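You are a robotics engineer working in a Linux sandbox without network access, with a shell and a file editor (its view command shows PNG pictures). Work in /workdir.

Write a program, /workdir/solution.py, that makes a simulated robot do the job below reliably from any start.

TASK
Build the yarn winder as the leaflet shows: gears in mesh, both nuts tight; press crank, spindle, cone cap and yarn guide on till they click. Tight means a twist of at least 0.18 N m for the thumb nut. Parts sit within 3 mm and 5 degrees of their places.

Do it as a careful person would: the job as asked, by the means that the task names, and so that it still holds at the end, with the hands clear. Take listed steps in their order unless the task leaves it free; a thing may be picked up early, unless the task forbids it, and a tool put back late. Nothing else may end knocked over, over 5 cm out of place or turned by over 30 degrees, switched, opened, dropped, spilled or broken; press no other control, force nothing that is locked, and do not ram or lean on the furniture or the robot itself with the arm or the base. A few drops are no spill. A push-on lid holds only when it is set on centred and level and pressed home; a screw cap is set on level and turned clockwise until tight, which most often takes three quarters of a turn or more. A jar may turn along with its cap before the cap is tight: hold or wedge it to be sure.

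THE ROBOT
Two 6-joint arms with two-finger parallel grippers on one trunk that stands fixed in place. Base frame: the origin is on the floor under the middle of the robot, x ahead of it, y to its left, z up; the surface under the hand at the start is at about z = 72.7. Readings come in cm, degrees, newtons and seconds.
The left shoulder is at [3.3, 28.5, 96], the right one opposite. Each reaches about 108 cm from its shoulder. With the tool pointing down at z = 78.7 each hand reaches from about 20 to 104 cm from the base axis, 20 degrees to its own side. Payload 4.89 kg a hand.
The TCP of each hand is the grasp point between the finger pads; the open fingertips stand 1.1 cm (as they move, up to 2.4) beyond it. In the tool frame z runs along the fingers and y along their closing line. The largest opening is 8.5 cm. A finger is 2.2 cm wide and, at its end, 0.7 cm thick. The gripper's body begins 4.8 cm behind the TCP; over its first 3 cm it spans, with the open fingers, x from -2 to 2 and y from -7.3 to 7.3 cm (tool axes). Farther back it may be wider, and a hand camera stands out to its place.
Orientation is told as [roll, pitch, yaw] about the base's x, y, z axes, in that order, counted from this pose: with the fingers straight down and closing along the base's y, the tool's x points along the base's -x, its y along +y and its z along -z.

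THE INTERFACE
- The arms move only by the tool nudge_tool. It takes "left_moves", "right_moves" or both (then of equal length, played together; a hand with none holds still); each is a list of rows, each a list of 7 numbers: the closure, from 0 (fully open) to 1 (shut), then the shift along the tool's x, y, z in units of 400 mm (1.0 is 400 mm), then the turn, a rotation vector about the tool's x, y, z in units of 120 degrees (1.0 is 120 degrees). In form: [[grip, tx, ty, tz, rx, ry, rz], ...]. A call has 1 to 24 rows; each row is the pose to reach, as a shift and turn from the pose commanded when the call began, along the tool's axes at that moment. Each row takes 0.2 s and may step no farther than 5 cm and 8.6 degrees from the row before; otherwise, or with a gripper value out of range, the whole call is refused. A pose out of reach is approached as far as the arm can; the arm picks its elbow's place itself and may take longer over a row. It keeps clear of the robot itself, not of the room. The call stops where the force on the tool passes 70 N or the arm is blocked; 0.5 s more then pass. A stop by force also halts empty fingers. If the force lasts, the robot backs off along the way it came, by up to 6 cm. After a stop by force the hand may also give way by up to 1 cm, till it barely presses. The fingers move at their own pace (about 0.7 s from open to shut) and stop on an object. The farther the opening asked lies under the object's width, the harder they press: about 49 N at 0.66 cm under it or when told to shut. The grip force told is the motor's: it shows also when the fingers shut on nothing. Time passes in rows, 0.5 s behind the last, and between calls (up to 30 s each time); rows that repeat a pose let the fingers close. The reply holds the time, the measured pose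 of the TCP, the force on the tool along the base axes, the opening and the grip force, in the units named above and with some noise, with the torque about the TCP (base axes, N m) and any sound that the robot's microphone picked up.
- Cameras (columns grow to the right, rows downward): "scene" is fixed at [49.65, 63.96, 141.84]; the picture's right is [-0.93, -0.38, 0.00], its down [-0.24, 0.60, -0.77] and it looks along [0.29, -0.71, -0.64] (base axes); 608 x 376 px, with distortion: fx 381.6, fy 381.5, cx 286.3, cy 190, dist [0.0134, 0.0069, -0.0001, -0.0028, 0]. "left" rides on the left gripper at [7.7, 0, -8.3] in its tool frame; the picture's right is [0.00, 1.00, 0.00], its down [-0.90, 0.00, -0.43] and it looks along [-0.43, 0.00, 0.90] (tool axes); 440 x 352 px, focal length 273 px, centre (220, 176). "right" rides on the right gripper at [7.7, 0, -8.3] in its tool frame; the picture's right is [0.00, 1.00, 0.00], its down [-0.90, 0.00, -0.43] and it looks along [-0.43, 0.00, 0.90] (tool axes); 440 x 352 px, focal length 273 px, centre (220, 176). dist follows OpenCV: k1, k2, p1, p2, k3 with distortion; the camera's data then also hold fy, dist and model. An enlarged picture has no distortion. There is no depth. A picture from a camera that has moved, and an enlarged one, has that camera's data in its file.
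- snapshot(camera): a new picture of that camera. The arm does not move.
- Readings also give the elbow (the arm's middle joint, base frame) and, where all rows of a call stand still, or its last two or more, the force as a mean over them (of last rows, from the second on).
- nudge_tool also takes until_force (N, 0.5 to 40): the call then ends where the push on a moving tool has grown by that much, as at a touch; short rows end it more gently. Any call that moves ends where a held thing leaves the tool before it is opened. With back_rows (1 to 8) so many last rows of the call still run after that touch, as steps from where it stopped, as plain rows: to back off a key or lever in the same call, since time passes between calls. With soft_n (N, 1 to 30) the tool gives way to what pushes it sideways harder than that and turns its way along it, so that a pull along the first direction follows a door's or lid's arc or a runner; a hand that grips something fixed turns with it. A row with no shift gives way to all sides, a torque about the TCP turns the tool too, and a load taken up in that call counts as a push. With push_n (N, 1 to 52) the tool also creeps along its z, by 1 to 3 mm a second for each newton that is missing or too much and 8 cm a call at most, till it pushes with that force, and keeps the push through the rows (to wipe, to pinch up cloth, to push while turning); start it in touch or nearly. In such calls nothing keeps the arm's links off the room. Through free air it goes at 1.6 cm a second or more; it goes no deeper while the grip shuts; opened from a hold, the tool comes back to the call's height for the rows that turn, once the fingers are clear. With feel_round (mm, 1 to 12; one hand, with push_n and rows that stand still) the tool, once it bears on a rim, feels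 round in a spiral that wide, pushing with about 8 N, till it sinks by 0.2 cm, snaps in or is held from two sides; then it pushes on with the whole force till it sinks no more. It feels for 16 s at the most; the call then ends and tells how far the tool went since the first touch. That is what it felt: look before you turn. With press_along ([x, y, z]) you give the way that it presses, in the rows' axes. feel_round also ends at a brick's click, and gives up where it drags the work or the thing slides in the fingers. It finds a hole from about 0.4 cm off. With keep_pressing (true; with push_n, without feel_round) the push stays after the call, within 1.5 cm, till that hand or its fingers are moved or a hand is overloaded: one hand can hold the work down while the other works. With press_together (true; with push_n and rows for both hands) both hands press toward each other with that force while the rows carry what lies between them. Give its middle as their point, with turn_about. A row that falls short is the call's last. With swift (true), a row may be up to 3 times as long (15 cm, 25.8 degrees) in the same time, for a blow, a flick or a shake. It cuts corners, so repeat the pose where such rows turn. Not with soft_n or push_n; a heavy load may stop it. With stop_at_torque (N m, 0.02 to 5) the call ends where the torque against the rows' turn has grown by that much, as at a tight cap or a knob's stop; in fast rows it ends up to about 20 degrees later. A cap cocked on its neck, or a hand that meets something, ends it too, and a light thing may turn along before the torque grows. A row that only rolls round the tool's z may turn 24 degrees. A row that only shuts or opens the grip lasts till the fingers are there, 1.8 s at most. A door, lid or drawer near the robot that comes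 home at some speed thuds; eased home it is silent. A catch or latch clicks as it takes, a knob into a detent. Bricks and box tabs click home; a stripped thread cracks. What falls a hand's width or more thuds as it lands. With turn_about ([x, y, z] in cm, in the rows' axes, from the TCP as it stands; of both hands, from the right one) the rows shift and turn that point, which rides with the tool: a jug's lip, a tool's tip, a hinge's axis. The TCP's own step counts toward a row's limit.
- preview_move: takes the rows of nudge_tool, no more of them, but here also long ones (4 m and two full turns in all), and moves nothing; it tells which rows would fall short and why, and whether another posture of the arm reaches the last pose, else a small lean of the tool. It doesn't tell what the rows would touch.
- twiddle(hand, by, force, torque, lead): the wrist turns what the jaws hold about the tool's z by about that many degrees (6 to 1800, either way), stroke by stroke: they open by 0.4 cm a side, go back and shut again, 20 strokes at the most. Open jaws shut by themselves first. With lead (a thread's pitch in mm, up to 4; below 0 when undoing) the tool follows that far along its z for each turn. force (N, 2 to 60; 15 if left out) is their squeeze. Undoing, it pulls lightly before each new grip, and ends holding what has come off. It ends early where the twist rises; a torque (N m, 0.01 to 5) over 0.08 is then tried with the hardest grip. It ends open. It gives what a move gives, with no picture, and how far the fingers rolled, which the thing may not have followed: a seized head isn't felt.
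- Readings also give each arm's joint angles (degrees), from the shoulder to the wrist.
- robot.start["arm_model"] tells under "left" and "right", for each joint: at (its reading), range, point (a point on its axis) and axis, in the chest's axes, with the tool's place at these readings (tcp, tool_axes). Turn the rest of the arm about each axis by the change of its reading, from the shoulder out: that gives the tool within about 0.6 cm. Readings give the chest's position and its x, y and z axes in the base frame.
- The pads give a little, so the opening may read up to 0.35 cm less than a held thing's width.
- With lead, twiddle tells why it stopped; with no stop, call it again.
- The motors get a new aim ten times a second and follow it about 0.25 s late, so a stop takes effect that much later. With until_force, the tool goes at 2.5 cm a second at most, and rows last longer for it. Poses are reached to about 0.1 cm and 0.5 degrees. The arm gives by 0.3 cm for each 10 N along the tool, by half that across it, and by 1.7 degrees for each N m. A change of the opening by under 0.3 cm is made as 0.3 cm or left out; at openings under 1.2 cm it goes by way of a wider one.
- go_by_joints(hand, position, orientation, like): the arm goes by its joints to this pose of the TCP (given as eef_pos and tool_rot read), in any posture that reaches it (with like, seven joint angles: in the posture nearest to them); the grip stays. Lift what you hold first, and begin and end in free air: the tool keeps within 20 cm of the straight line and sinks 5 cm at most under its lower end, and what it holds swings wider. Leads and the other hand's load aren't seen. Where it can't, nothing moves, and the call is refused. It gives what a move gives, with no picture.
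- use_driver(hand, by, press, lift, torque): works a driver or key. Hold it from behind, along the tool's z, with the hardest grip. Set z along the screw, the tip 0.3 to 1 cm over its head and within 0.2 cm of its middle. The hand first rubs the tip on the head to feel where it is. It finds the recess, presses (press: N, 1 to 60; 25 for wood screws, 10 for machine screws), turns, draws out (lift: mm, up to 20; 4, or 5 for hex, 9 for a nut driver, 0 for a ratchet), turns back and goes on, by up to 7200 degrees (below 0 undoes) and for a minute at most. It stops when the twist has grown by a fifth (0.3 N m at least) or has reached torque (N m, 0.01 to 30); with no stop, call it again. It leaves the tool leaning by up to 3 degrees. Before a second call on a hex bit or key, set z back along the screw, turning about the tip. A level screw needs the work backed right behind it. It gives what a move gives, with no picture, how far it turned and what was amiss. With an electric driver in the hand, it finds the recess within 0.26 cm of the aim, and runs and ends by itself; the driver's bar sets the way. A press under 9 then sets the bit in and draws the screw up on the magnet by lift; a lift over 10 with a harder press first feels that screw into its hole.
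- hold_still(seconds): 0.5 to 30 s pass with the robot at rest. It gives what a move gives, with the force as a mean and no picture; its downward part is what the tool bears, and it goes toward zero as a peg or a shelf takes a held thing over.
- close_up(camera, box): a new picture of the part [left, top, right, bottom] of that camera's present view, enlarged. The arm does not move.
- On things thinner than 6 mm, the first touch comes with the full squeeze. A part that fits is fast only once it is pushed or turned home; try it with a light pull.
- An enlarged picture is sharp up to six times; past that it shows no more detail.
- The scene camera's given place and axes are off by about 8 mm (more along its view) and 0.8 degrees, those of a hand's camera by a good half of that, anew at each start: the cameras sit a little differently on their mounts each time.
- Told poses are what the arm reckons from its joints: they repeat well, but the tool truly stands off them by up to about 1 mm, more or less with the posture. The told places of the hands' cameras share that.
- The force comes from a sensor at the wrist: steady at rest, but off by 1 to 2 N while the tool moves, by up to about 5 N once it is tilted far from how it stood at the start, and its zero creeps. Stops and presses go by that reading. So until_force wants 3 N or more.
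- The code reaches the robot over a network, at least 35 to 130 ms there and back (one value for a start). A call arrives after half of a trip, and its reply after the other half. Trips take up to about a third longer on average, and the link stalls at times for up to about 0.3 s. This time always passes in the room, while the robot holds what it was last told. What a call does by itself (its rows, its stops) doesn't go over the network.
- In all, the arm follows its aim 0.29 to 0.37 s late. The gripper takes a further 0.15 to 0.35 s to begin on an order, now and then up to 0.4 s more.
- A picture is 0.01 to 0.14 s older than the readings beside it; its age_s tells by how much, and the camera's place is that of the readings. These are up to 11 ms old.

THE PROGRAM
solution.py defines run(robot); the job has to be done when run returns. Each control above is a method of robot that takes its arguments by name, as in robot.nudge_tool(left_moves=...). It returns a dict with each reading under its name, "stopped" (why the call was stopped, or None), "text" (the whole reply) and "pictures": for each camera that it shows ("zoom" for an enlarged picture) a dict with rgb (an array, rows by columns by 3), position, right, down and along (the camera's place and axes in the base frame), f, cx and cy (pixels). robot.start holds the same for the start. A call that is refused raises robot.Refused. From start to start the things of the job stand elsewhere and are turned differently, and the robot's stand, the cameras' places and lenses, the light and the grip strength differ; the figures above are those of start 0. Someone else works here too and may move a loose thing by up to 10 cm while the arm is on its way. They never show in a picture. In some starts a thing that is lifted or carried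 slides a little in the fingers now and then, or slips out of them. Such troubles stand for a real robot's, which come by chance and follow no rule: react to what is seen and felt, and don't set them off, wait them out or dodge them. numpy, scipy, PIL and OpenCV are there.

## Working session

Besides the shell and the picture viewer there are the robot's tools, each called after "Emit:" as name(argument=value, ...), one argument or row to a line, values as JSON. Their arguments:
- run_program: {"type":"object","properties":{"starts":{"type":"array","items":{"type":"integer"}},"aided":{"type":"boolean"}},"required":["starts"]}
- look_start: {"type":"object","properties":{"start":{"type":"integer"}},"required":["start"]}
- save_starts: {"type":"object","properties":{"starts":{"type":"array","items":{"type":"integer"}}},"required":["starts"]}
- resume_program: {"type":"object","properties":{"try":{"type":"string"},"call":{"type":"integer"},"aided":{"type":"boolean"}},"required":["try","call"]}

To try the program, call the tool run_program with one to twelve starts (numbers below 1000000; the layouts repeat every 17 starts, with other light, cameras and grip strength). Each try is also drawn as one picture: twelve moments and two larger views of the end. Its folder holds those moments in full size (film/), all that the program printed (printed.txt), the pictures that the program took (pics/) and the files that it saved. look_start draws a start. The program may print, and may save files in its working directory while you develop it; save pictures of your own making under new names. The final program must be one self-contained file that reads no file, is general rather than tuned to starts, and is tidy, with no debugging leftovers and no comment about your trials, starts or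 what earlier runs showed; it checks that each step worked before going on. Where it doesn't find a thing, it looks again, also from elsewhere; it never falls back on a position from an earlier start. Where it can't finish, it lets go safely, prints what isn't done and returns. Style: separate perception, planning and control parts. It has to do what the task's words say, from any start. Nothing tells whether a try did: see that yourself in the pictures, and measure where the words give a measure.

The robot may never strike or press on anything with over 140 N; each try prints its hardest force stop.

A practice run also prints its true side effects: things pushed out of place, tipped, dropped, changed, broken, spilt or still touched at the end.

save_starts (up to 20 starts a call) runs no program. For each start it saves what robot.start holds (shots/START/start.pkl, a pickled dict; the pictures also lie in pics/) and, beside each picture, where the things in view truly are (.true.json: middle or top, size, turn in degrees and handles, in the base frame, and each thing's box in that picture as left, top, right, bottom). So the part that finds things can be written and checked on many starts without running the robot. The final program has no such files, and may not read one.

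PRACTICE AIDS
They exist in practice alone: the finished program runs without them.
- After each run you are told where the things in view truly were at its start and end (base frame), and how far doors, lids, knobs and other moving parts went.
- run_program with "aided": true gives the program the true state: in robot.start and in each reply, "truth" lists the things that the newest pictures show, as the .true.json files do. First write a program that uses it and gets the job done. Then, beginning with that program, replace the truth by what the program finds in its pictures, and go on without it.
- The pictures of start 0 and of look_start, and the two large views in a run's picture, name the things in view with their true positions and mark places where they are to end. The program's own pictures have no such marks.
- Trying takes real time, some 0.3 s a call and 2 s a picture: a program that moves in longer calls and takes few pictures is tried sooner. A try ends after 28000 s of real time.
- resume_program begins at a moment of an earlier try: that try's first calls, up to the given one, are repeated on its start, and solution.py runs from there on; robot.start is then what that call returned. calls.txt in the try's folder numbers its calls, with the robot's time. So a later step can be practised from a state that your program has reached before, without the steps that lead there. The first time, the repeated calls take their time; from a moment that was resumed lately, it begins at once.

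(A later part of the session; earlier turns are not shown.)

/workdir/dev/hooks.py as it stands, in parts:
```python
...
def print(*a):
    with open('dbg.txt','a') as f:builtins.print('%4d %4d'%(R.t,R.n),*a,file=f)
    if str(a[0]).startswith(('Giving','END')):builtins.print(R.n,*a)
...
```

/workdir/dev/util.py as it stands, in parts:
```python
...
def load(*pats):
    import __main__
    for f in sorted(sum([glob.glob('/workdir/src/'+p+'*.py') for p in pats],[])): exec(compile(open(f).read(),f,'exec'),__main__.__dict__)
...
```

```bash
cd /workdir && for d in runs/01[89]_* runs/02[0-3]_*; do [ -f $d/dbg.txt ] && awk '/STEP yarn guide/{f=1} f' $d/dbg.txt | grep -E "spin |press |is on|Trying|Giving" | tail -5 | cut -c1-170 | sed "s|^|$(basename $d) |"; done; ls runs/020_start48 | grep -v '^o_'; cat > dev/endyaw.py <<'E'
import pickle,glob,sys
for d in sorted(sum([glob.glob('runs/'+g) for g in sys.argv[1:]],[])):
    try:_,log=pickle.load(open(d+'/log.pkl','rb'))
    except Exception:continue
    last={}
    for n,k,q in log:
        if isinstance(q,dict):
            for t in q.get('truth',[]) if q.get('pictures') else []:last[t['name']]=t
    print(d,[(n,last[n]['yaw'],last[n]['tilt']) for n in('winder base','yarn guide','crank','bridge plate') if n in last])
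E
python dev/endyaw.py '01[89]*' '02[0-3]*'
```

```text
018_start34  427  227 Trying again, as no grasp brings the yarn guide to its place.
018_start34  427  227 Trying again, as no grasp brings the yarn guide to its place.
018_start34  427  227 Giving up the yarn guide would not go on
018_start34  573  283 Trying again, as the bridge plate has left the fingers.
018_start34  618  305 Trying again, as the bridge plate has left the fingers.
018_start35  181  154 Trying again, as no grasp brings the yarn guide to its place.
018_start35  181  154 Giving up the yarn guide would not go on
018_start35  375  235 Trying again, as the fingers have met something.
018_start35  387  244 Trying again, as the spacer sleeve is not where it was seen.
018_start35  471  292 Trying again, as the bridge plate has left the fingers.
018_start36  889  519 Trying again, as no grasp brings the bridge plate to its place.
018_start36  889  519 Trying again, as no grasp brings the bridge plate to its place.
018_start36  889  519 Trying again, as no grasp brings the bridge plate to its place.
018_start36  889  519 Trying again, as no grasp brings the bridge plate to its place.
018_start36  889  519 Giving up the bridge plate would not go on
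018_start37  325  206 Trying again, as no grasp brings the yarn guide to its place.
018_start37  325  206 Trying again, as no grasp brings the yarn guide to its place.
018_start37  325  206 Giving up the yarn guide would not go on
018_start37  460  267 Trying again, as the bridge plate has left the fingers.
018_start37  543  375 Giving up the bridge plate is nowhere in sight
018_start38  151  122 Trying again, as no grasp brings the yarn guide to its place.
018_start38  151  122 Trying again, as no grasp brings the yarn guide to its place.
018_start38  151  122 Giving up the yarn guide would not go on
018_start38  298  182 Trying again, as the bridge plate has left the fingers.
018_start38  335  206 Trying again, as the bridge plate has left the fingers.
018_start39  180  127 Trying again, as no grasp brings the yarn guide to its place.
018_start39  180  127 Trying again, as no grasp brings the yarn guide to its place.
018_start39  180  127 Giving up the yarn guide would not go on
018_start39  325  186 Trying again, as the bridge plate has left the fingers.
018_start39  372  210 Trying again, as the bridge plate has left the fingers.
018_start40  220  165 Trying again, as no grasp brings the yarn guide to its place.
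018_start40  220  165 Trying again, as no grasp brings the yarn guide to its place.
018_start40  220  165 Giving up the yarn guide would not go on
018_start40  399  239 Trying again, as the bridge plate has left the fingers.
018_start40  432  255 Trying again, as the bridge plate has left the fingers.
018_start41  269  172   spin -9.2 at [11.8  0.   1.2] tilt 0.0 | err [-0.11  0.02 -0.2 ] truetilt 0 dyaw -2.3
018_start41  316  198   spin 1.4 at [11.8  0.   1.2] tilt 0.0 | err [-0.11  0.05 -0.23] truetilt 0 dyaw 0.2
018_start41  335  209   press True -0.03/6 -0.07/10 -0.17/13 -0.15/7 -0.16/3
018_start41  455  266 Trying again, as the bridge plate has left the fingers.
018_start41  491  282 Trying again, as the bridge plate has left the fingers.
018_start42  214  132 Trying again, as no grasp brings the yarn guide to its place.
018_start42  214  132 Trying again, as no grasp brings the yarn guide to its place.
018_start42  214  132 Trying again, as no grasp brings the yarn guide to its place.
018_start42  214  132 Giving up the yarn guide would not go on
018_start42  358  190 Trying again, as the bridge plate has left the fingers.
018_start43  260  194 Trying again, as no grasp brings the yarn guide to its place.
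018_start43  260  194 Trying again, as no grasp brings the yarn guide to its place.
018_start43  260  194 Giving up the yarn guide would not go on
018_start43  407  254 Trying again, as the bridge plate has left the fingers.
018_start43  437  269 Trying again, as the bridge plate has left the fingers.
019_start34  138  116 Trying again, as the yarn guide has left the fingers.
019_start34  186  143 Trying again, as the yarn guide has left the fingers.
019_start34  253  183   spin -0.5 at [11.8  0.   1.2] tilt 0.0 | err [ 0.05  0.1  -0.2 ] truetilt 0 dyaw 2.3
019_start34  274  197   press True -0.05/6 -0.07/10 -0.08/14 -0.11/17 -0.19/22 -0.17/11 -0.15/5 -0.14/3
019_start34  400  256 Trying again, as the bridge plate has left the fingers.
019_start35  465  341 Trying again, as no grasp brings the yarn guide to its place.
019_start35  484  354 Trying again, as no grasp brings the yarn guide to its place.
019_start35  484  354 Giving up the yarn guide would not go on
019_start35  689  460 Trying again, as the bridge plate has left the fingers.
019_start35  728  485 Trying again, as the bridge plate has left the fingers.
019_start36  695  440 Trying again, as no grasp brings the bridge plate to its place.
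019_start36  718  453 Trying again, as no grasp brings the bridge plate to its place.
019_start36  741  466 Trying again, as no grasp brings the bridge plate to its place.
019_start36  764  479 Trying again, as no grasp brings the bridge plate to its place.
019_start36  764  479 Giving up the bridge plate would not go on
019_start37 1050  695 Trying again, as the fingers have not got the part.
019_start37 1076  711 Trying again, as no grasp brings the bridge plate to its place.
019_start37 1095  724 Trying again, as no grasp brings the bridge plate to its place.
019_start37 1123  741 Trying again, as the fingers have not got the part.
019_start37 1126  743 Giving up the bridge plate would not go on
019_start38  319  237   spin 4.2 at [11.8  0.   1.2] tilt 0.0 | err [-0.06  0.07 -0.15] truetilt 0 dyaw 0.2
019_start38  361  265   spin 3.0 at [11.8  0.   1.2] tilt 0.0 | err [-0.09  0.07 -0.16] truetilt 0 dyaw 3.0
019_start38  373  271   press True 
019_start38  493  330 Trying again, as the bridge plate has left the fingers.
019_start38  534  355 Trying again, as the bridge plate has left the fingers.
019_start39  314  207   press True -0.04/6 -0.05/10 -0.06/13 -0.08/16 -0.19/21 -0.17/10 -0.15/5 -0.15/3 -0.13/1
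019_start39  378  242 Trying again, as the fingers have not got the part.
019_start39  400  259 Trying again, as the spacer sleeve is not where it was seen.
019_start39  492  312 Trying again, as the bridge plate has left the fingers.
019_start39  535  339 Trying again, as the bridge plate has left the fingers.
019_start40  602  376   spin 4.9 at [11.8  0.   1.2] tilt 0.0 | err [ 0.05  0.02 -0.23] truetilt 0 dyaw 1.8
019_start40  602  376 Giving up the yarn guide would not go on
019_start40  672  411 Trying again, as the spacer sleeve has left the fingers.
019_start40  787  474 Trying again, as the bridge plate has left the fingers.
019_start40  839  506 Trying again, as the bridge plate has left the fingers.
019_start41  474  304 Trying again, as no grasp brings the yarn guide to its place.
019_start41  496  317 Trying again, as no grasp brings the yarn guide to its place.
019_start41  518  330 Trying again, as no grasp brings the yarn guide to its place.
019_start41  518  330 Giving up the yarn guide would not go on
019_start41  647  390 Trying again, as the bridge plate has left the fingers.
020_start44 1493  848 Trying again, as the yarn guide has left the fingers.
020_start44 1566  890   spin -1.7 at [11.8 -0.   1.2] tilt 0.1 | err [-0.07  0.07 -0.14] truetilt 0 dyaw -0.4
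020_start44 1585  902   press True -0.03/5 -0.06/9 -0.08/14 -0.16/16 -0.15/9 -0.12/2
020_start44 1588  904 The yarn guide is on.
020_start44 1593  909   spin 0.5 at [-5.99  0.    6.8 ] tilt 0.1 | err [ 0.05  0.01 -0.  ] truetilt 0 dyaw -0.3
020_start45 1945 1074   spin -178.6 at [11.8 -0.   1.2] tilt 0.0 | err [ 0.11  0.03 -0.23] truetilt 0 dyaw -0.7
020_start45 1991 1101   spin -179.8 at [11.8 -0.   1.2] tilt 0.0 | err [ 0.08  0.08 -0.25] truetilt 0 dyaw 0.1
020_start45 2039 1129   spin 178.1 at [11.8 -0.   1.2] tilt 0.0 | err [ 0.11  0.05 -0.26] truetilt 0 dyaw 0.0
020_start45 2094 1162   spin 179.1 at [11.8 -0.   1.2] tilt 0.0 | err [ 0.09  0.07 -0.26] truetilt 0 dyaw -0.0
020_start45 2094 1162 Giving up, as the yarn guide would not go on.
020_start46 1848 1077   spin -179.5 at [11.8 -0.   1.2] tilt 0.1 | err [ 0.    0.05 -0.25] truetilt 0 dyaw -1.9
020_start46 1895 1103   spin -177.4 at [11.8 -0.   1.2] tilt 0.1 | err [ 0.04  0.05 -0.26] truetilt 0 dyaw -1.8
020_start46 1940 1130   spin 179.8 at [11.8  0.   1.2] tilt 0.1 | err [ 0.05  0.07 -0.27] truetilt 0 dyaw -1.5
020_start46 1987 1158   spin -178.1 at [11.8  0.   1.2] tilt 0.1 | err [ 0.02  0.06 -0.28] truetilt 0 dyaw 0.5
020_start46 1987 1158 Giving up, as the yarn guide would not go on.
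020_start47 1225  732 Trying again, as the yarn guide has left the fingers.
020_start47 1293  772   spin -1.0 at [11.8 -0.   1.2] tilt 0.0 | err [-0.07  0.12 -0.16] truetilt 0 dyaw -0.8
020_start47 1312  785   press True -0.03/5 -0.05/10 -0.07/13 -0.17/15 -0.16/8 -0.14/3
020_start47 1315  787 The yarn guide is on.
020_start47 1320  792   spin 0.9 at [-5.99  0.    6.8 ] tilt 0.0 | err [-0.05  0.04 -0.01] truetilt 0 dyaw -0.2
020_start48 1449  848   spin -1.7 at [11.8  0.   1.2] tilt 0.0 | err [-0.02 -0.06 -0.1 ] truetilt 0 dyaw -0.2
020_start48 1470  864   press True 0.01/4 0.00/8 -0.02/12 -0.03/15 -0.05/18 -0.14/23 -0.11/10 -0.09/5 -0.08/2 -0.07/0
020_start48 1474  866 The yarn guide is on.
020_start48 1479  871   spin 3.5 at [-5.99  0.    6.8 ] tilt 0.0 | err [-0.06 -0.1   0.05] truetilt 0 dyaw -0.1
020_start48 1504  886   spin -0.5 at [-5.99  0.    6.8 ] tilt 0.0 | err [-0.09 -0.03  0.05] truetilt 0 dyaw -0.2
020_start49 1903 1097   spin -2.9 at [11.8  0.   1.2] tilt 0.0 | err [ 0.07 -0.02 -0.05] truetilt 0 dyaw -0.7
020_start49 1924 1111   press True -0.02/4 -0.04/7 -0.07/11 -0.07/14 -0.15/17 -0.13/8 -0.11/3 -0.10/1
020_start49 1928 1113 The yarn guide is on.
020_start49 1937 1118   spin -2.6 at [-5.99  0.    6.8 ] tilt 0.0 | err [ 0.04 -0.08 -0.01] truetilt 0 dyaw -0.5
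020_start49 1964 1133   spin -0.2 at [-5.99 -0.    6.8 ] tilt 0.0 | err [-0.02 -0.11 -0.01] truetilt 0 dyaw -0.1
020_start51 1519  840   spin -140.6 at [11.8  0.   1.2] tilt 0.0 | err [ 0.01  0.11 -0.17] truetilt 0 dyaw 0.2
020_start51 1576  870   spin -1.5 at [11.8 -0.   1.2] tilt 0.0 | err [-0.07 -0.02 -0.16] truetilt 0 dyaw -1.7
020_start51 1598  884   press True -0.03/5 -0.04/8 -0.06/13 -0.09/16 -0.19/21 -0.14/8 -0.13/3 -0.11/1
020_start51 1602  886 The yarn guide is on.
020_start51 1608  891   spin 0.1 at [-5.99  0.    6.8 ] tilt 0.0 | err [ 0.01 -0.1  -0.01] truetilt 0 dyaw -0.3
020_start52 1551  916   spin -0.7 at [11.8  0.   1.2] tilt 0.1 | err [-0.08  0.02 -0.14] truetilt 0 dyaw -1.6
020_start52 1571  930   press True -0.03/5 -0.05/9 -0.16/11 -0.15/6 -0.13/3 -0.12/1
020_start52 1575  932 The yarn guide is on.
020_start52 1584  937   spin 2.9 at [-5.99  0.    6.8 ] tilt 0.1 | err [0.12 0.02 0.  ] truetilt 0 dyaw -0.2
020_start52 1611  952   spin 0.7 at [-5.99  0.    6.8 ] tilt 0.1 | err [0.02 0.02 0.02] truetilt 0 dyaw -0.6
020_start53 1285  717 Trying again, as the yarn guide has left the fingers.
020_start53 1358  758   spin -0.6 at [11.8 -0.   1.2] tilt 0.0 | err [-0.03  0.06 -0.15] truetilt 0 dyaw -1.5
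020_start53 1380  772   press True -0.03/5 -0.05/10 -0.07/13 -0.08/17 -0.15/21 -0.13/10 -0.12/4 -0.10/2
020_start53 1383  774 The yarn guide is on.
020_start53 1388  779   spin 0.4 at [-5.99  0.    6.8 ] tilt 0.0 | err [-0.02 -0.03  0.01] truetilt 0 dyaw 0.5
020_start55 1351  802   spin -4.1 at [11.8  0.   1.2] tilt 0.0 | err [-0.08  0.   -0.07] truetilt 0 dyaw -0.9
020_start55 1392  828   spin 2.1 at [11.8 -0.   1.2] tilt 0.0 | err [-0.08  0.03 -0.11] truetilt 0 dyaw 0.2
020_start55 1409  839   press True -0.03/6 -0.06/10 -0.15/12 -0.14/7 -0.12/3
020_start55 1412  841 The yarn guide is on.
020_start55 1417  846   spin 0.8 at [-5.99  0.    6.8 ] tilt 0.0 | err [-0.02 -0.05 -0.05] truetilt 0 dyaw -0.2
calls.txt
cases.pkl
dbg.txt
film
film.png
log.pkl
pics
printed.txt
solution.py
states.pkl
runs/018_start34 [('winder base', -94.0, 0), ('yarn guide', -93.0, 106), ('crank', -103.0, 90), ('bridge plate', -94.0, 0)]
runs/018_start35 [('winder base', -84.0, 0), ('yarn guide', -154.0, 90), ('crank', -102.0, 90), ('bridge plate', -84.0, 0)]
runs/018_start36 [('winder base', -109.0, 0), ('yarn guide', 45.0, 90), ('crank', -26.0, 90), ('bridge plate', -103.0, 165)]
runs/018_start37 [('winder base', -80.0, 0), ('yarn guide', -121.0, 90), ('crank', -63.0, 95), ('bridge plate', -79.0, 0)]
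runs/018_start38 [('winder base', -97.0, 0), ('yarn guide', -2.0, 90), ('crank', -128.0, 90), ('bridge plate', -97.0, 0)]
runs/018_start39 [('winder base', -92.0, 0), ('yarn guide', -152.0, 90), ('crank', -82.0, 88), ('bridge plate', -92.0, 180)]
runs/018_start40 [('winder base', -100.0, 0), ('yarn guide', -165.0, 90), ('crank', 145.0, 93), ('bridge plate', -100.0, 0)]
runs/018_start41 [('winder base', -93.0, 0), ('yarn guide', -92.0, 0), ('crank', 48.0, 90), ('bridge plate', -93.0, 0)]
runs/018_start42 [('winder base', -93.0, 0), ('yarn guide', -126.0, 79), ('crank', 89.0, 90), ('bridge plate', -93.0, 0)]
runs/018_start43 [('winder base', -94.0, 0), ('yarn guide', 123.0, 78), ('crank', -179.0, 90), ('bridge plate', -95.0, 0)]
runs/019_start34 [('winder base', -94.0, 0), ('yarn guide', -97.0, 0), ('crank', -103.0, 90), ('bridge plate', -94.0, 0)]
runs/019_start35 [('winder base', -84.0, 0), ('yarn guide', 55.0, 90), ('crank', -102.0, 90), ('bridge plate', -84.0, 0)]
runs/019_start36 [('winder base', -104.0, 0), ('yarn guide', -100.0, 0), ('crank', -25.0, 90), ('bridge plate', -105.0, 150)]
runs/019_start37 [('winder base', -80.0, 0), ('yarn guide', -80.0, 0), ('crank', -63.0, 95), ('bridge plate', -80.0, 143)]
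runs/019_start38 [('winder base', -97.0, 0), ('yarn guide', -97.0, 0), ('crank', -128.0, 90), ('bridge plate', -97.0, 0)]
runs/019_start39 [('winder base', -92.0, 0), ('yarn guide', -91.0, 0), ('crank', -82.0, 89), ('bridge plate', -92.0, 0)]
runs/019_start40 [('winder base', -100.0, 0), ('yarn guide', -97.0, 0), ('crank', 145.0, 93), ('bridge plate', -100.0, 180)]
runs/019_start41 [('winder base', -93.0, 0), ('yarn guide', 45.0, 90), ('crank', 48.0, 90), ('bridge plate', -93.0, 0)]
runs/020_start44 [('winder base', -95.0, 0), ('yarn guide', -96.0, 0), ('crank', -94.0, 0), ('bridge plate', -95.0, 0)]
runs/020_start45 [('winder base', -88.0, 0), ('yarn guide', 91.0, 0), ('crank', -89.0, 0), ('bridge plate', -88.0, 0)]
runs/020_start46 [('winder base', -95.0, 0), ('yarn guide', 86.0, 0), ('crank', -95.0, 0), ('bridge plate', -95.0, 0)]
runs/020_start47 [('winder base', -99.0, 0), ('yarn guide', -99.0, 0), ('crank', -98.0, 0), ('bridge plate', -99.0, 0)]
runs/020_start48 [('winder base', -94.0, 0), ('yarn guide', -94.0, 0), ('crank', -94.0, 0), ('bridge plate', -93.0, 0)]
runs/020_start49 [('winder base', -76.0, 0), ('yarn guide', -77.0, 0), ('crank', -76.0, 0), ('bridge plate', -76.0, 0)]
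runs/020_start50 [('winder base', -90.0, 0), ('yarn guide', -89.0, 0), ('crank', -90.0, 0), ('bridge plate', -90.0, 0)]
runs/020_start51 [('winder base', -94.0, 0), ('yarn guide', -94.0, 0), ('crank', -94.0, 0), ('bridge plate', -94.0, 0)]
runs/020_start52 [('winder base', -84.0, 0), ('yarn guide', -83.0, 0), ('crank', -83.0, 0), ('bridge plate', -84.0, 0)]
runs/020_start53 [('winder base', -104.0, 0), ('yarn guide', -103.0, 0), ('crank', -104.0, 0), ('bridge plate', -104.0, 0)]
runs/020_start54 [('winder base', -80.0, 0), ('yarn guide', -80.0, 0), ('crank', -63.0, 95), ('bridge plate', -80.0, 142)]
runs/020_start55 [('winder base', -97.0, 0), ('yarn guide', -95.0, 0), ('crank', -96.0, 0), ('bridge plate', -97.0, 0)]
runs/021_start54 []
runs/022_start54 [('winder base', -80.0, 0), ('yarn guide', -80.0, 0), ('crank', -63.0, 95), ('bridge plate', -76.0, 175)]
runs/023_start54 [('winder base', -80.0, 0), ('yarn guide', -80.0, 0), ('crank', -63.0, 95), ('bridge plate', -80.0, 180)]
```

```bash
cd /workdir && cat src/40_plan.py
```

```text
# ---------------------------------------------------------------------------
# Planning: room for the hand, and ways through it
# ---------------------------------------------------------------------------

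HOVER = 8.0
JAW_PLAYS = (1.2, 0.5)
PARKED = {"left": pose([42, 52, 103], downward(0)), "right": pose([42, -52, 103], downward(0))}
PARKED_ARM = Shape().box([-8, -12, -45], [40, 12, 2], edges=False)
FINGER_BALLS = 50


def other(side):
    return "right" if side == "left" else "left"


@lru_cache(maxsize=None)
def hand_balls(opening):
    """Balls that fill the hand, the fingers' first: x, y, z and radius in the tool's frame."""
    inner, tip, wide = opening / 2, fingertip(opening) + 0.1, opening / FULL_OPENING
    half = [(x, inner + 0.35, tip - back, 0.37) for x in (-0.75, 0, 0.75)
            for back in (0.37, 1.1, 1.9, 2.7, 3.5)]
    half += [(x, inner + y, tip, 0) for x in (-1.1, 1.1) for y in (0, 0.7)]
    half += [(x, inner + 0.85, tip - back, 0.47) for x in (-0.4, 0.4) for back in (1.2, 2.3, 3.4)]
    knuckle = np.array([inner + 2, tip - 4.8])
    elbow = np.array([5.6 + 0.7 * wide, -6.5 - 2.1 * wide])
    half += [(x, *at, 1) for x in (-0.9, 0.9)
             for at in (knuckle - [1, 0], knuckle, (knuckle + elbow) / 2, elbow, (0.7, -5.8))]
    balls = [(x, side * y, z, radius) for x, y, z, radius in half for side in (-1, 1)]
    balls += [(0, y, -8, 2.2) for y in (-2.4, 0, 2.4)]
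    balls += [(0, 0, z, 4.4) for z in range(-29, -12, 4)]
    return np.array(balls + [(-4.3, 0, -10, 2), (8.05, 0, -10, 2.4), (5, 0, -11.5, 2)])


def arm_balls(side, tools, openings):
    """The centres and radii of the balls that fill the hand and wrist at tool poses."""
    kinds, index = np.unique(np.round(openings * np.ones(len(tools)), 1), return_inverse=True)
    balls = np.array([hand_balls(min(opening, FULL_OPENING)) for opening in [*kinds, 0]])[index]
    centres = balls[..., :3] @ tools[:, :3, :3].transpose(0, 2, 1) + tools[:, None, :3, 3]
    _, joint, forearm = wrist_link(side, tools[:, :3, 3], tools[:, :3, 2])
    wrist = np.stack([joint, (joint + forearm) / 2, forearm], axis=1)
    return np.hstack([centres, wrist]), np.hstack([balls[..., 3], np.full((len(tools), 3), 5.5)])


class Thing:
    """A loose part: where it lies, how sure that is, and how many close looks it has had.
    On its seat it may be fast, or it may balk at being fastened, and is then put on anew."""

    def __init__(self, part, frame, score, looks=0):
        self.part, self.frame, self.score, self.looks = part, frame, score, looks
        self.is_fast, self.balks = False, False

    @property
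    def middle(self):
        return carry(self.frame, self.part.middle)

    def distance(self, points):
        return self.part.shape.distance(carry(inverse(self.frame), points))


class Scene:
    """What is known to stand on the table."""

    def __init__(self, board):
        self.board = self.winder = board
        self.loose, self.seated, self.mishaps = [], [], []

    @property
    def fixtures(self):
        return [(shape, self.board @ place) for shape, place in HOLDERS.values()]

    @property
    def built(self):
        """The base and what has been put on it, in the winder frame."""
        return [(BASE.shape, np.eye(4))] + [(part.shape, place) for part, place in self.seated]

    def is_over_base(self, point):
        return np.all(np.abs(carry(inverse(self.winder), point)[:2]) < BASE_HALF)

    def floor_at(self, point):
        """The height of the top that a part near this point would lie on."""
        if self.is_over_base(point):
            return self.winder[2, 3] + DECK
        for _, frame in self.fixtures:
            if length(point[:2] - frame[:2, 3]) < 1:
                return frame[2, 3]
        beside = off_board(carry(inverse(self.board), point)) > 0
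        return self.board[2, 3] - BOARD_THICKNESS * beside

    def move_winder(self, frame):
        """Takes a new pose of the base; what lies on it goes along."""
        for thing in self.loose:
            if self.is_over_base(thing.middle):
                thing.frame = frame @ inverse(self.winder) @ thing.frame
        self.winder = frame

    def lacking(self, part, least=0.0):
        """How many more of a part are needed than have been seen with some certainty."""
        needed = sum(step.part is part for step in STEPS[len(self.seated):])
        return needed - sum(thing.part is part and thing.score >= least for thing in self.loose)

    def note(self, thing):
        """Adds a sighting; of those that overlap or are one too many, the surer stay."""
        sightings, self.loose = self.loose + [thing], []
        for new in sorted(sightings, key=lambda sighting: -sighting.score):
            core = (carry(new.frame, new.part.shape.skin) + new.middle) / 2
            if self.lacking(new.part) > 0 and all(np.mean(old.distance(core) < 0.2) < 0.3
                                                  for old in self.loose):
                self.loose.append(new)

    def gaps(self, centres, radii=0.0, without=None, floor=True):
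        """How far balls are from everything known, up to 8 cm."""
        radii = np.broadcast_to(radii, centres.shape[:-1])
        gaps = np.full(radii.shape, 8.0)
        obstacles = self.fixtures + [(LEAFLET, self.board @ LEAFLET_PLACE)]
        obstacles += [(shape, self.winder @ place) for shape, place in self.built]
        obstacles += [(thing.part.shape, thing.frame)
                      for thing in self.loose if thing is not without]
        if floor:
            obstacles.append((BOARD, self.board))
            gaps = np.minimum(gaps, centres[..., 2] - radii - self.board[2, 3] + BOARD_THICKNESS)
        for shape, frame in obstacles:
            own = carry(inverse(frame), centres)
            outside = np.maximum(shape.corners.min(axis=0) - own, own - shape.corners.max(axis=0))
            near = outside.max(axis=-1) - radii - 0.5 < gaps
            gaps[near] = np.minimum(gaps[near], shape.distance(own[near]) - radii[near])
        return gaps

    def room(self, side, tools, openings, without=None):
        """At each tool pose, the room round the fingers and round the rest of the hand."""
        centres, radii = arm_balls(side, tools, openings)
        gaps = self.gaps(centres, radii, without)
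        idle = PARKED_ARM.distance(carry(inverse(PARKED[other(side)]), centres)) - radii
        fingers, rest = gaps[:, :FINGER_BALLS], np.minimum(gaps, idle)[:, FINGER_BALLS:]
        return fingers.min(axis=1), rest.min(axis=1)


def straight_way(side, start, end, step):
    """Tool poses, a row apart, along a line; where that is out of reach it bends inward."""
    rolls = posture(side, np.array([start, end]))[1]
    count = max(1, int(np.ceil(length(end[:3, 3] - start[:3, 3]) / step)))
    while True:
        pace = np.ones(count)
        pace[[0, -1]] = 0.5 if step > 1 else 1
        share = np.r_[0, np.cumsum(pace)][:, None] / pace.sum()
        places = start[:3, 3] + share * (end[:3, 3] - start[:3, 3])
        alongs = unit(start[:3, 2] + share * (end[:3, 2] - start[:3, 2]))
        for _ in range(3):
            tools = tool_poses(side, places, alongs, rolls[0] + share[:, 0] * np.diff(rolls))
            short = np.maximum(0, 0.2 - posture(side, tools)[0])[:, None]
            outward = (places - SHOULDER[side]) * [1, 1, 0]
            is_far = np.linalg.norm(outward, axis=1, keepdims=True) > 55
            places = places + np.where(is_far, -short, short) * unit(outward)
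        cosines = ((tools[1:, :3, :3] * tools[:-1, :3, :3]).sum(axis=(1, 2)) - 1) / 2
        strides = np.linalg.norm(np.diff(tools[:, :3, 3], axis=0), axis=1)
        if count > 300 or (cosines.min() > np.cos(np.radians(7.6)) and strides.max() < 1.01 * step):
            return list(tools[1:])
        count += 1 + count // 12


def plan_way(scene, side, start, end, opening, load=None):
    """Tool poses that lead up, across and down, as low as there is room for hand and load."""
    step, lowest, options = 3.0 if load else 4.4, max(start[2, 3], end[2, 3]), []
    for height in np.arange(lowest, max(lowest, scene.board[2, 3] + 40) + 1, 2.0):
        corners = [shifted(tool, (height - tool[2, 3]) * Z) for tool in (start, end)]
        tools = np.array(corners[:1] + straight_way(side, *corners, 1.0))
        room = np.min(scene.room(side, tools, opening), axis=0)
        if load:
            skins = np.array([carry(tool @ load.inside, load.part.shape.skin) for tool in tools])
            room = np.minimum(room, scene.gaps(skins).min(axis=1))
        if room.min() > min(0.3, room[0] - 0.3):
            options.append((room.min() - height / 100, corners))
        if room.min() > min(2.0, 0.5 + 0.15 * len(tools)):
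            break
    if not options:
        raise Trouble("there is no clear way for the hand")
    corners = [start, *max(options, key=lambda option: option[0])[1], end]
    return [tool for leg in zip(corners, corners[1:]) if not np.allclose(*leg, atol=0.02)
            for tool in straight_way(side, *leg, step)] + [end]


def first_free(scene, side, tools, opening):
    """The first of some tool poses that is in reach and has room round it."""
    tools = np.array(tools)
    free = reachable(side, tools) & (np.min(scene.room(side, tools, opening), axis=0) > 2.5)
    if not free.any():
        raise Trouble("there is no place to look from")
    return tools[np.argmax(free)]


def plan_look(scene, side, point, distance, slant):
    """A tool pose from which the hand's camera sees a point, as nearly from above as can be."""
    tools, hinge = [], heading(bearing(point - SHOULDER[side]) - 90)
    for farther, lean in sorted(itertools.product(range(0, 41, 6), range(0, 51, 10)), key=sum):
        axes = turn(hinge, lean) @ downward(0)
        eye = point - (distance + farther) * (axes @ turn(Y, -slant) @ Z)
        tools.append(pose(eye - axes @ CAMERA_MOUNT[:3, 3], axes))
    return first_free(scene, side, tools, FULL_OPENING)


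def plan_peek(scene, side, hover, opening):
    """A tool pose beside another, for a second view."""
    shifts = [hover[:3, :3] @ [x, y, -back] for back in (3, 8)
              for x, y in ((0, 7), (0, -7), (-7, 0), (5, 0))] + [7 * Z, 4 * Z, 0.1 * Z]
    tools = [shifted(hover, shift) for shift in shifts if shift[2] > 0]
    return first_free(scene, side, tools, opening)


def plan_upright(scene, place, opening, without, tools):
    """The arm whose upright hand can turn farthest at a place, and the range of its last joint."""
    rolls, arcs = np.arange(-156, 157, 4.0), []
    for side in SHOULDER:
        upright = tool_poses(side, place, -Z, rolls)
        fingers, rest = scene.room(side, upright, opening, without)
        free = reachable(side, shifted(upright, HOVER * Z), 0.3) & (fingers > 0.22) & (rest > 0.4)
        for is_free, run in itertools.groupby(zip(rolls, free), key=lambda pair: pair[1]):
            run = [roll for roll, _ in run]
            if is_free and len(run) > 2:
                cost = abs(np.mean(run)) / 100 + length(tools[side][:3, 3] - place) - len(run)
                arcs.append((cost, side, (run[0], run[-1])))
    if not arcs:
        raise Trouble("there is no room for an upright hand")
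    return min(arcs)[1:]


# ---------------------------------------------------------------------------
# Planning: grasps, and where to set a part down to take it anew
# ---------------------------------------------------------------------------

# Points of a pad, from its middle line and from its tip, that may lie on a handle.
PAD_POINTS = [(0, back) for back in (0.15, 0.3, 0.5, 0.8, 1.2, 1.8)]
PAD_POINTS += [(aside, back) for aside in (-0.65, 0.65) for back in (0.35, 0.55)]
REGRASP_COST = 2.5
SPIN_STEP = 20

Grasps = namedtuple("Grasps", "tools widths contacts costs")
# One pick and put: the arm, its grasp in the part's frame, and the pose to put the part
# down at, which is None for its seat.
Move = namedtuple("Move", "side tool width play contact stage")


def contact_span(handle, height, aside, back, lean, margin):
    """The heights on a handle that lie on the pad, at least `margin` inside its rim."""
    heights = np.arange(handle.low, handle.high + 0.01, 0.05)
    x = aside - (heights - height) * np.sin(np.radians(lean))
    z = back + (heights - height) * np.cos(np.radians(lean))
    return heights[(np.abs(x) < 1.1 - margin) & (z > margin) & (z < 3.7 - margin)]


def grasps_across(handle, skews):
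    """Grasps that close across a handle: the fingertips' pose, width, contact and cost."""
    heights = np.linspace(handle.low, handle.high, 6 if handle.high - handle.low > 4 else 5)[1:-1]
    taken = set()
    for (aside, back), height, lean, skew in itertools.product(
            PAD_POINTS, heights, range(-165, 181, 15), skews):
        firm = contact_span(handle, height, aside, back, lean, 0.22)
        tips = pose(height * Z, turn(X, skew) @ downward(0, lean)) @ pose([-aside, 0, back])
        spacing = 0.1 + 0.1 * (handle.high - handle.low) * (lean != 0)
        kind = (lean, skew, *(tips[:3, 3] / spacing).round())
        if len(firm) >= 6 and not (aside and lean % 180 == 0) and kind not in taken:
            taken.add(kind)
            width = np.interp(contact_span(handle, height, aside, back, lean, 0),
                              (handle.low, handle.high), handle.widths).max()
            cost = 16 / (len(firm) + 2) + 0.1 * (abs(handle.x) + handle.high - firm.mean())
            yield tips, width, [handle.x, 0, firm.mean()], cost + (skew / 8) ** 2 + 2 * bool(skew)


def grasps_by_faces(thickness):
    """Grasps that close on the two flat ends of a short part."""
    axes = np.column_stack([X, Z, -Y])
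    for aside, back in itertools.product((-0.5, 0, 0.5), (-0.3, 0.3)):
        tips = pose(thickness / 2 * Z, axes) @ pose([-aside, 0, back])
        yield tips, thickness, [0, 0, thickness / 2], 1.5 + abs(aside) - back


@lru_cache(maxsize=None)
def grasps_of(part):
    """The ways to hold a part, in its own frame: a row for each, a column for each spin."""
    spins = np.array([spun(np.eye(4), spin)
                      for spin in range(0, 360, 180 if part is PLATE else SPIN_STEP)])
    skews = (0, -8, 8, -16, 16, -24, 24) if part is PLATE else (0,)
    ways = [way for handle in part.handles for way in grasps_across(handle, skews)]
    ways += grasps_by_faces(THICKNESS[part]) if part in THICKNESS else []
    rows = []
    for tips, width, contact, cost in ways:
        tools = pose(contact[0] * X) @ spins @ tips @ pose(-fingertip(width) * Z)
        balls = hand_balls(round(width + 0.6, 1))
        gaps = part.shape.distance([carry(tool, balls[:, :3]) for tool in tools]) - balls[:, 3]
        fits = (gaps.min(axis=1) > 0.17) & (gaps[:, FINGER_BALLS:].min(axis=1) > 0.27)
        is_seen_end_on = part is GUIDE and length((tools[0] @ CAMERA_MOUNT)[:2, 3]) < 6
        if fits.any():
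            rows.append((tools, width, contact, np.where(fits, cost + 4 * is_seen_end_on, np.inf)))
    return Grasps(*map(np.array, zip(*rows)))


def reach_costs(side, tools, rise, easy_lean):
    """How awkward each tool pose is for the arm; infinite where it can't get there, draw
    back or rise."""
    lean = np.degrees(np.arccos(np.clip(-tools[:, 2, 2], -1, 1)))
    some = np.flatnonzero(lean < min(63, 4 * easy_lean))
    for back, up in ((0, 0), (HOVER, 0), (0, rise)):
        some = some[reachable(side, shifted(tools[some], up * Z) @ pose(-back * Z))]
    spare, roll = posture(side, tools[some])
    costs = np.full(len(tools), np.inf)
    costs[some] = (lean[some] / easy_lean) ** 2 + 0.8 / spare + (roll / 170) ** 4 + abs(roll) / 600
    return costs


def tightness(fingers, rest):
    """What it costs to have so little room round the fingers and the rest of the hand."""
    costs = 0.1 / np.maximum(fingers, 0.01) + 1.0 / np.maximum(rest, 0.01)
    return np.where((fingers > 0.13) & (rest > 0.4), costs, np.inf)


def room_costs(scene, side, tools, openings, without):
    """How tight each tool pose and the way up to it are. Being low beside the board, where
    other things lie, costs more, and so does a pose at which something has gone wrong."""
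    costs = tightness(*np.min([scene.room(side, tools @ pose(-back * Z), openings, without)
                               for back in (0, HOVER / 2, HOVER)], axis=0))
    centres, radii = arm_balls(side, tools, openings)
    own = carry(inverse(scene.board), centres)
    beside = np.maximum(0, off_board(own) + radii - 2)
    lowness = np.clip(np.minimum(beside + 2, 7) + radii - own[..., 2], 0, 3)
    costs += 0.15 * (beside * lowness).max(axis=1)
    for mishap in scene.mishaps:
        alike = np.abs(tools[:, :3, 1] @ mishap[:3, 1]) * (tools[:, :3, 2] @ mishap[:3, 2])
        costs += 3 * (alike > 0.9) * (np.linalg.norm(tools[:, :3, 3] - mishap[:3, 3], axis=1) < 2)
    return costs


class Station:
    """A pose of a part, with what each grasp of it costs one arm there. Until it is
    checked, only the top under the part counts as being in the way."""

    def __init__(self, side, part, frame, play, floor, toll=0.0, rise=3.0, easy_lean=45):
        self.side, self.frame, self.toll, self.checked = side, frame, toll, False
        grasps = grasps_of(part)
        tools = frame @ grasps.tools
        reach = reach_costs(side, tools.reshape(-1, 4, 4), rise, easy_lean)
        self.costs = grasps.costs / 2 + reach.reshape(len(tools), -1)
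        self.possible = np.nonzero(np.isfinite(self.costs))
        self.tools, self.openings = tools[self.possible], grasps.widths[self.possible[0]] + play
        self.bare_costs = self.costs[self.possible]
        centres, radii = arm_balls(side, self.tools, self.openings)
        gaps = np.split(centres[..., 2] - radii - floor, [FINGER_BALLS], axis=1)
        self.costs[self.possible] += 0.4 + tightness(*(group.min(axis=1) for group in gaps))

    def check(self, scene, without):
        if not self.checked:
            room = room_costs(scene, self.side, self.tools, self.openings, without)
            self.costs[self.possible], self.checked = self.bare_costs + room, True


def seats(scene, step):
    """The poses in which a step's part may sit; gears have to mesh."""
    part, first = step.part, 0.0
    if part in MESHES_WITH:
        mate = MESHES_WITH[part]
        spin = bearing(dict(scene.seated)[mate][:3, 0])
        first = 180 + part.period * (0.5 - spin / mate.period)
    seat = scene.winder @ pose([step.x, 0, step.height])
    return [spun(seat, first + spin) for spin in np.arange(0, 359, part.period or 10)]


def ways_to_sit(scene, step):
    """The seats, each with a toll; the yarn guide may also stand turned, to be taken anew."""
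    ways = [(seat, 0.0) for seat in seats(scene, step)]
    if step.part is GUIDE:
        ways += [(spun(ways[0][0], spin), 5 + abs(wrap(spin)) / 12)
                 for spin in range(SPIN_STEP, 360, SPIN_STEP)]
    return ways


def is_on_seat(scene, thing, step):
    """Whether a part sits on its seat, or as near it as it can before it is fastened."""
    own = inverse(seats(scene, step)[0]) @ thing.frame
    return (length(own[:2, 3]) < 0.3 and abs(own[2, 3]) < SEAT_PLAY[step.part.fixing]
            and angle_between(own[:3, 2], Z) < 6)


def seated_place(scene, thing, step):
    """The pose, in the winder frame, of a part that is on."""
    return spun(pose([step.x, 0, step.height]), spin_between(scene.winder, thing.frame))


def adapt_grasp(part, planned, seen, move):
    """The tool pose for a planned grasp, now that the part has been seen from near by."""
    return nearest_likeness(seen, planned, part.grip_period) @ move.tool


def has_room(scene, move, tool, thing):
    fingers, rest = scene.room(move.side, tool[None], move.width + move.play, thing)
    return reachable(move.side, tool, 0.25) and fingers[0] > 0 and rest[0] > 0.2


def stages(scene, part, without=None):
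    """Poses in which a part can be set down on free spots of the board, each with a toll."""
    grid = np.array(list(itertools.product(range(-34, 35, 2), range(-14, 13, 2), [1.0])))
    spots = carry(scene.board, grid)
    room = np.minimum(scene.gaps(spots, without=without, floor=False), -off_board(grid))
    tolls = 8 / np.maximum(room, 0.1) + 0.02 * np.abs(grid[:, 0]) + 0.02 * grid[:, 1]
    if without is not None:
        tolls += 0.01 * np.linalg.norm(spots - without.middle, axis=1)
    ups = [Z] * (part is not GUIDE) + [up for up in part.rests if abs(up[2]) < 0.58]
    for _ in range(5):
        best = np.argmin(tolls)
        if tolls[best] > 4:
            return
        for up in ups:
            for yaw in [0] if part.round and up is Z else range(0, 360, 30):
                axes = scene.board[:3, :3] @ turn(Z, yaw) @ swing(up, Z)
                frame = pose(spots[best] - axes @ part.middle, axes)
                depth = 0.3 * (up is not Z) - (part.shape.corners @ axes[2]).min()
                frame[2, 3] = scene.board[2, 3] + depth
                skin = carry(frame, part.shape.skin)
                if (scene.gaps(skin, without=without, floor=False).min() > 1
                        and off_board(carry(inverse(scene.board), skin)).max() < -1):
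                    yield frame, tolls[best] - 1 + (up is not Z)
        tolls[np.linalg.norm(grid - grid[best], axis=1) < 11] = np.inf


def easy_seat_lean(part):
    """The lean of the hand that is still easy when a part is put on."""
    return {NUT: 2.5, GUIDE: 35, PLATE: 30}.get(part, 13)


def cheapest_chain(starts, between, ends, is_round):
    """The cheapest way from a start to an end, by way of up to three stages: its cost,
    the first grasp, and the stations in the order of their use."""
    def best_put(options):
        tables = np.array([(station.costs.min(axis=1, keepdims=True) if is_round else station.costs)
                           + station.toll + rest for station, rest, _ in options])
        return tables.min(axis=0), tables.argmin(axis=0), options

    def best_pick(stations):
        chains = []
        for station in stations:
            table, choice, options = puts[station.side]
            total = station.costs + table
            grasp = np.unravel_index(np.argmin(total), total.shape)
            put, _, later = options[np.broadcast_to(choice, total.shape)[grasp]]
            chains.append((total[grasp], grasp, [station, put] + later))
        return min(chains, key=lambda chain: chain[0])

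    onward = []
    for _ in range(4 if between else 1):
        options = [(end, 0.0, []) for end in ends] + onward
        puts = {side: best_put([option for option in options if option[0].side == side])
                for side in SHOULDER}
        onward = []
        for pair in between:
            cost, _, later = best_pick(pair)
            onward += [(station, cost + REGRASP_COST, later) for station in pair]
    return best_pick(starts)


def plan_move(scene, thing, step, play=JAW_PLAYS[0]):
    """The next move that brings a loose part toward its seat."""
    part, frame, grasps = thing.part, thing.frame, grasps_of(thing.part)
    if not part.grip_period and abs(frame[2, 2]) < 0.99:
        frame = spun(frame, wrap(bearing(frame[2]), SPIN_STEP))
    frames = [frame] + [frame @ pose(2 * part.middle, turn(X, 180))] * (part in REVERSIBLE)
    board, table = scene.board[2, 3], scene.board[2, 3] - BOARD_THICKNESS
    starts = [Station(side, part, start, play, table) for side in SHOULDER for start in frames]
    off_axis = np.where((grasps.contacts[:, :1] != 0) & (part.fixing == "click"), np.inf, 0)
    ways, rise = ways_to_sit(scene, step)[:1 if part.round else None], step.travel + 2.5
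    ends = [Station(side, part, seat, play, board, toll + off_axis, rise, easy_seat_lean(part))
            for side in SHOULDER for seat, toll in ways]
    between = None
    while True:
        cost, grasp, chain = cheapest_chain(starts, between or [], ends, part.round)
        if cost > 9 and between is None:
            between = [[Station(side, part, stage, play, board, toll) for side in SHOULDER]
                       for stage, toll in stages(scene, part, thing)]
        elif np.isinf(cost) and play > JAW_PLAYS[-1]:
            return plan_move(scene, thing, step, JAW_PLAYS[-1])
        elif np.isinf(cost):
            raise Trouble(f"no grasp brings the {part.name} to its place")
        elif all(station.checked for station in chain):
            thing.frame = chain[0].frame
            return Move(chain[0].side, grasps.tools[grasp], grasps.widths[grasp[0]], play,
                        grasps.contacts[grasp[0]], chain[1].frame if len(chain) > 2 else None)
        else:
            for station in chain:
                station.check(scene, thing)


def plan_touch(scene, point, opening, tools):
    """The arm and tool pose that bring the fingertips to a point, as upright as can be."""
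    touching = np.array([pose(point, downward(yaw, lean)) @ pose(-fingertip(opening) * Z)
                         for yaw in range(0, 360, 10) for lean in range(-24, 25, 4)])
    options = []
    for side, tool in tools.items():
        costs = reach_costs(side, touching, 0, 12) + tightness(*scene.room(side, touching, opening))
        options.append((costs.min() + length(tool[:3, 3] - point) / 100, side, np.argmin(costs)))
    cost, side, best = min(options)
    if np.isinf(cost):
        raise Trouble("there is no room for the hand")
    return side, touching[best]


def plan_shove(scene, thing, tools):
    """For a part that no grasp fits: the arm and tool pose that bring the shut fingertips
    beside it, and the shift that pushes it farthest into the open."""
    def worth(option):
        side, tool, shift = option
        shifts = np.outer(np.linspace(0, 1, 2 + int(length(shift))), shift)
        way = np.array([shifted(tool, step) for step in shifts])
        gaps = scene.gaps(skin + shifts[:, None], without=thing, floor=False).min(axis=1)
        jam = min(0, gaps.min() - min(gaps[0], 0) + 0.1, np.min(scene.room(side, way, 0, thing)))
        overhang = max(0, off_board(carry(inverse(scene.board), skin + shift)).max())
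        return (min(gaps[-1], 2.5) + 30 * jam - 0.3 * overhang - 0.04 * length(shift)
                + 30 * reachable(side, way).all())

    handle, skin, options = thing.part.handles[0], carry(thing.frame, thing.part.shape.skin), []
    middle = carry(thing.frame, [handle.x, 0, (handle.low + handle.high) / 2])
    for angle in range(0, 360, 30):
        ahead = scene.winder[:3, :3] @ heading(angle)
        behind = middle - np.outer(np.arange(0, 14, 0.2), ahead)
        point = behind[np.argmax(thing.distance(behind) > 1.7)] - 0.4 * Z
        with suppress(Trouble):
            side, tool = plan_touch(scene, point, 0, tools)
            options += [(side, tool, distance * ahead) for distance in (3, 6, 12, 20, 27)]
    if not options:
        raise Trouble(f"the {thing.part.name} lies out of the fingers' reach")
    return max(options, key=worth)


def plan_put(scene, side, tool, load, goals, rise, easy_lean=45):
    """Of some poses for a held part, each with a toll, the one that is easiest to reach."""
    if not goals:
        raise Trouble(f"there is no free spot for the {load.part.name}")
    frames, tolls = map(np.array, zip(*goals))
    tools = frames @ inverse(load.inside)
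    openings = np.full(len(tools), load.width + load.play)
    costs = tolls + reach_costs(side, tools, rise, easy_lean)
    some = np.flatnonzero(np.isfinite(costs))
    if len(some):
        costs[some] += room_costs(scene, side, shifted(tools[some], 0.15 * Z), openings[some], None)
    costs += np.abs(posture(side, tools)[1] - posture(side, tool)[1]) / 200
    costs += np.linalg.norm(tools[:, :3, 2] - tool[:3, 2], axis=1) / 2
    if np.isinf(costs.min()):
        raise Trouble(f"the {load.part.name} can't be put there as it is held")
    return frames[np.argmin(costs)]
```

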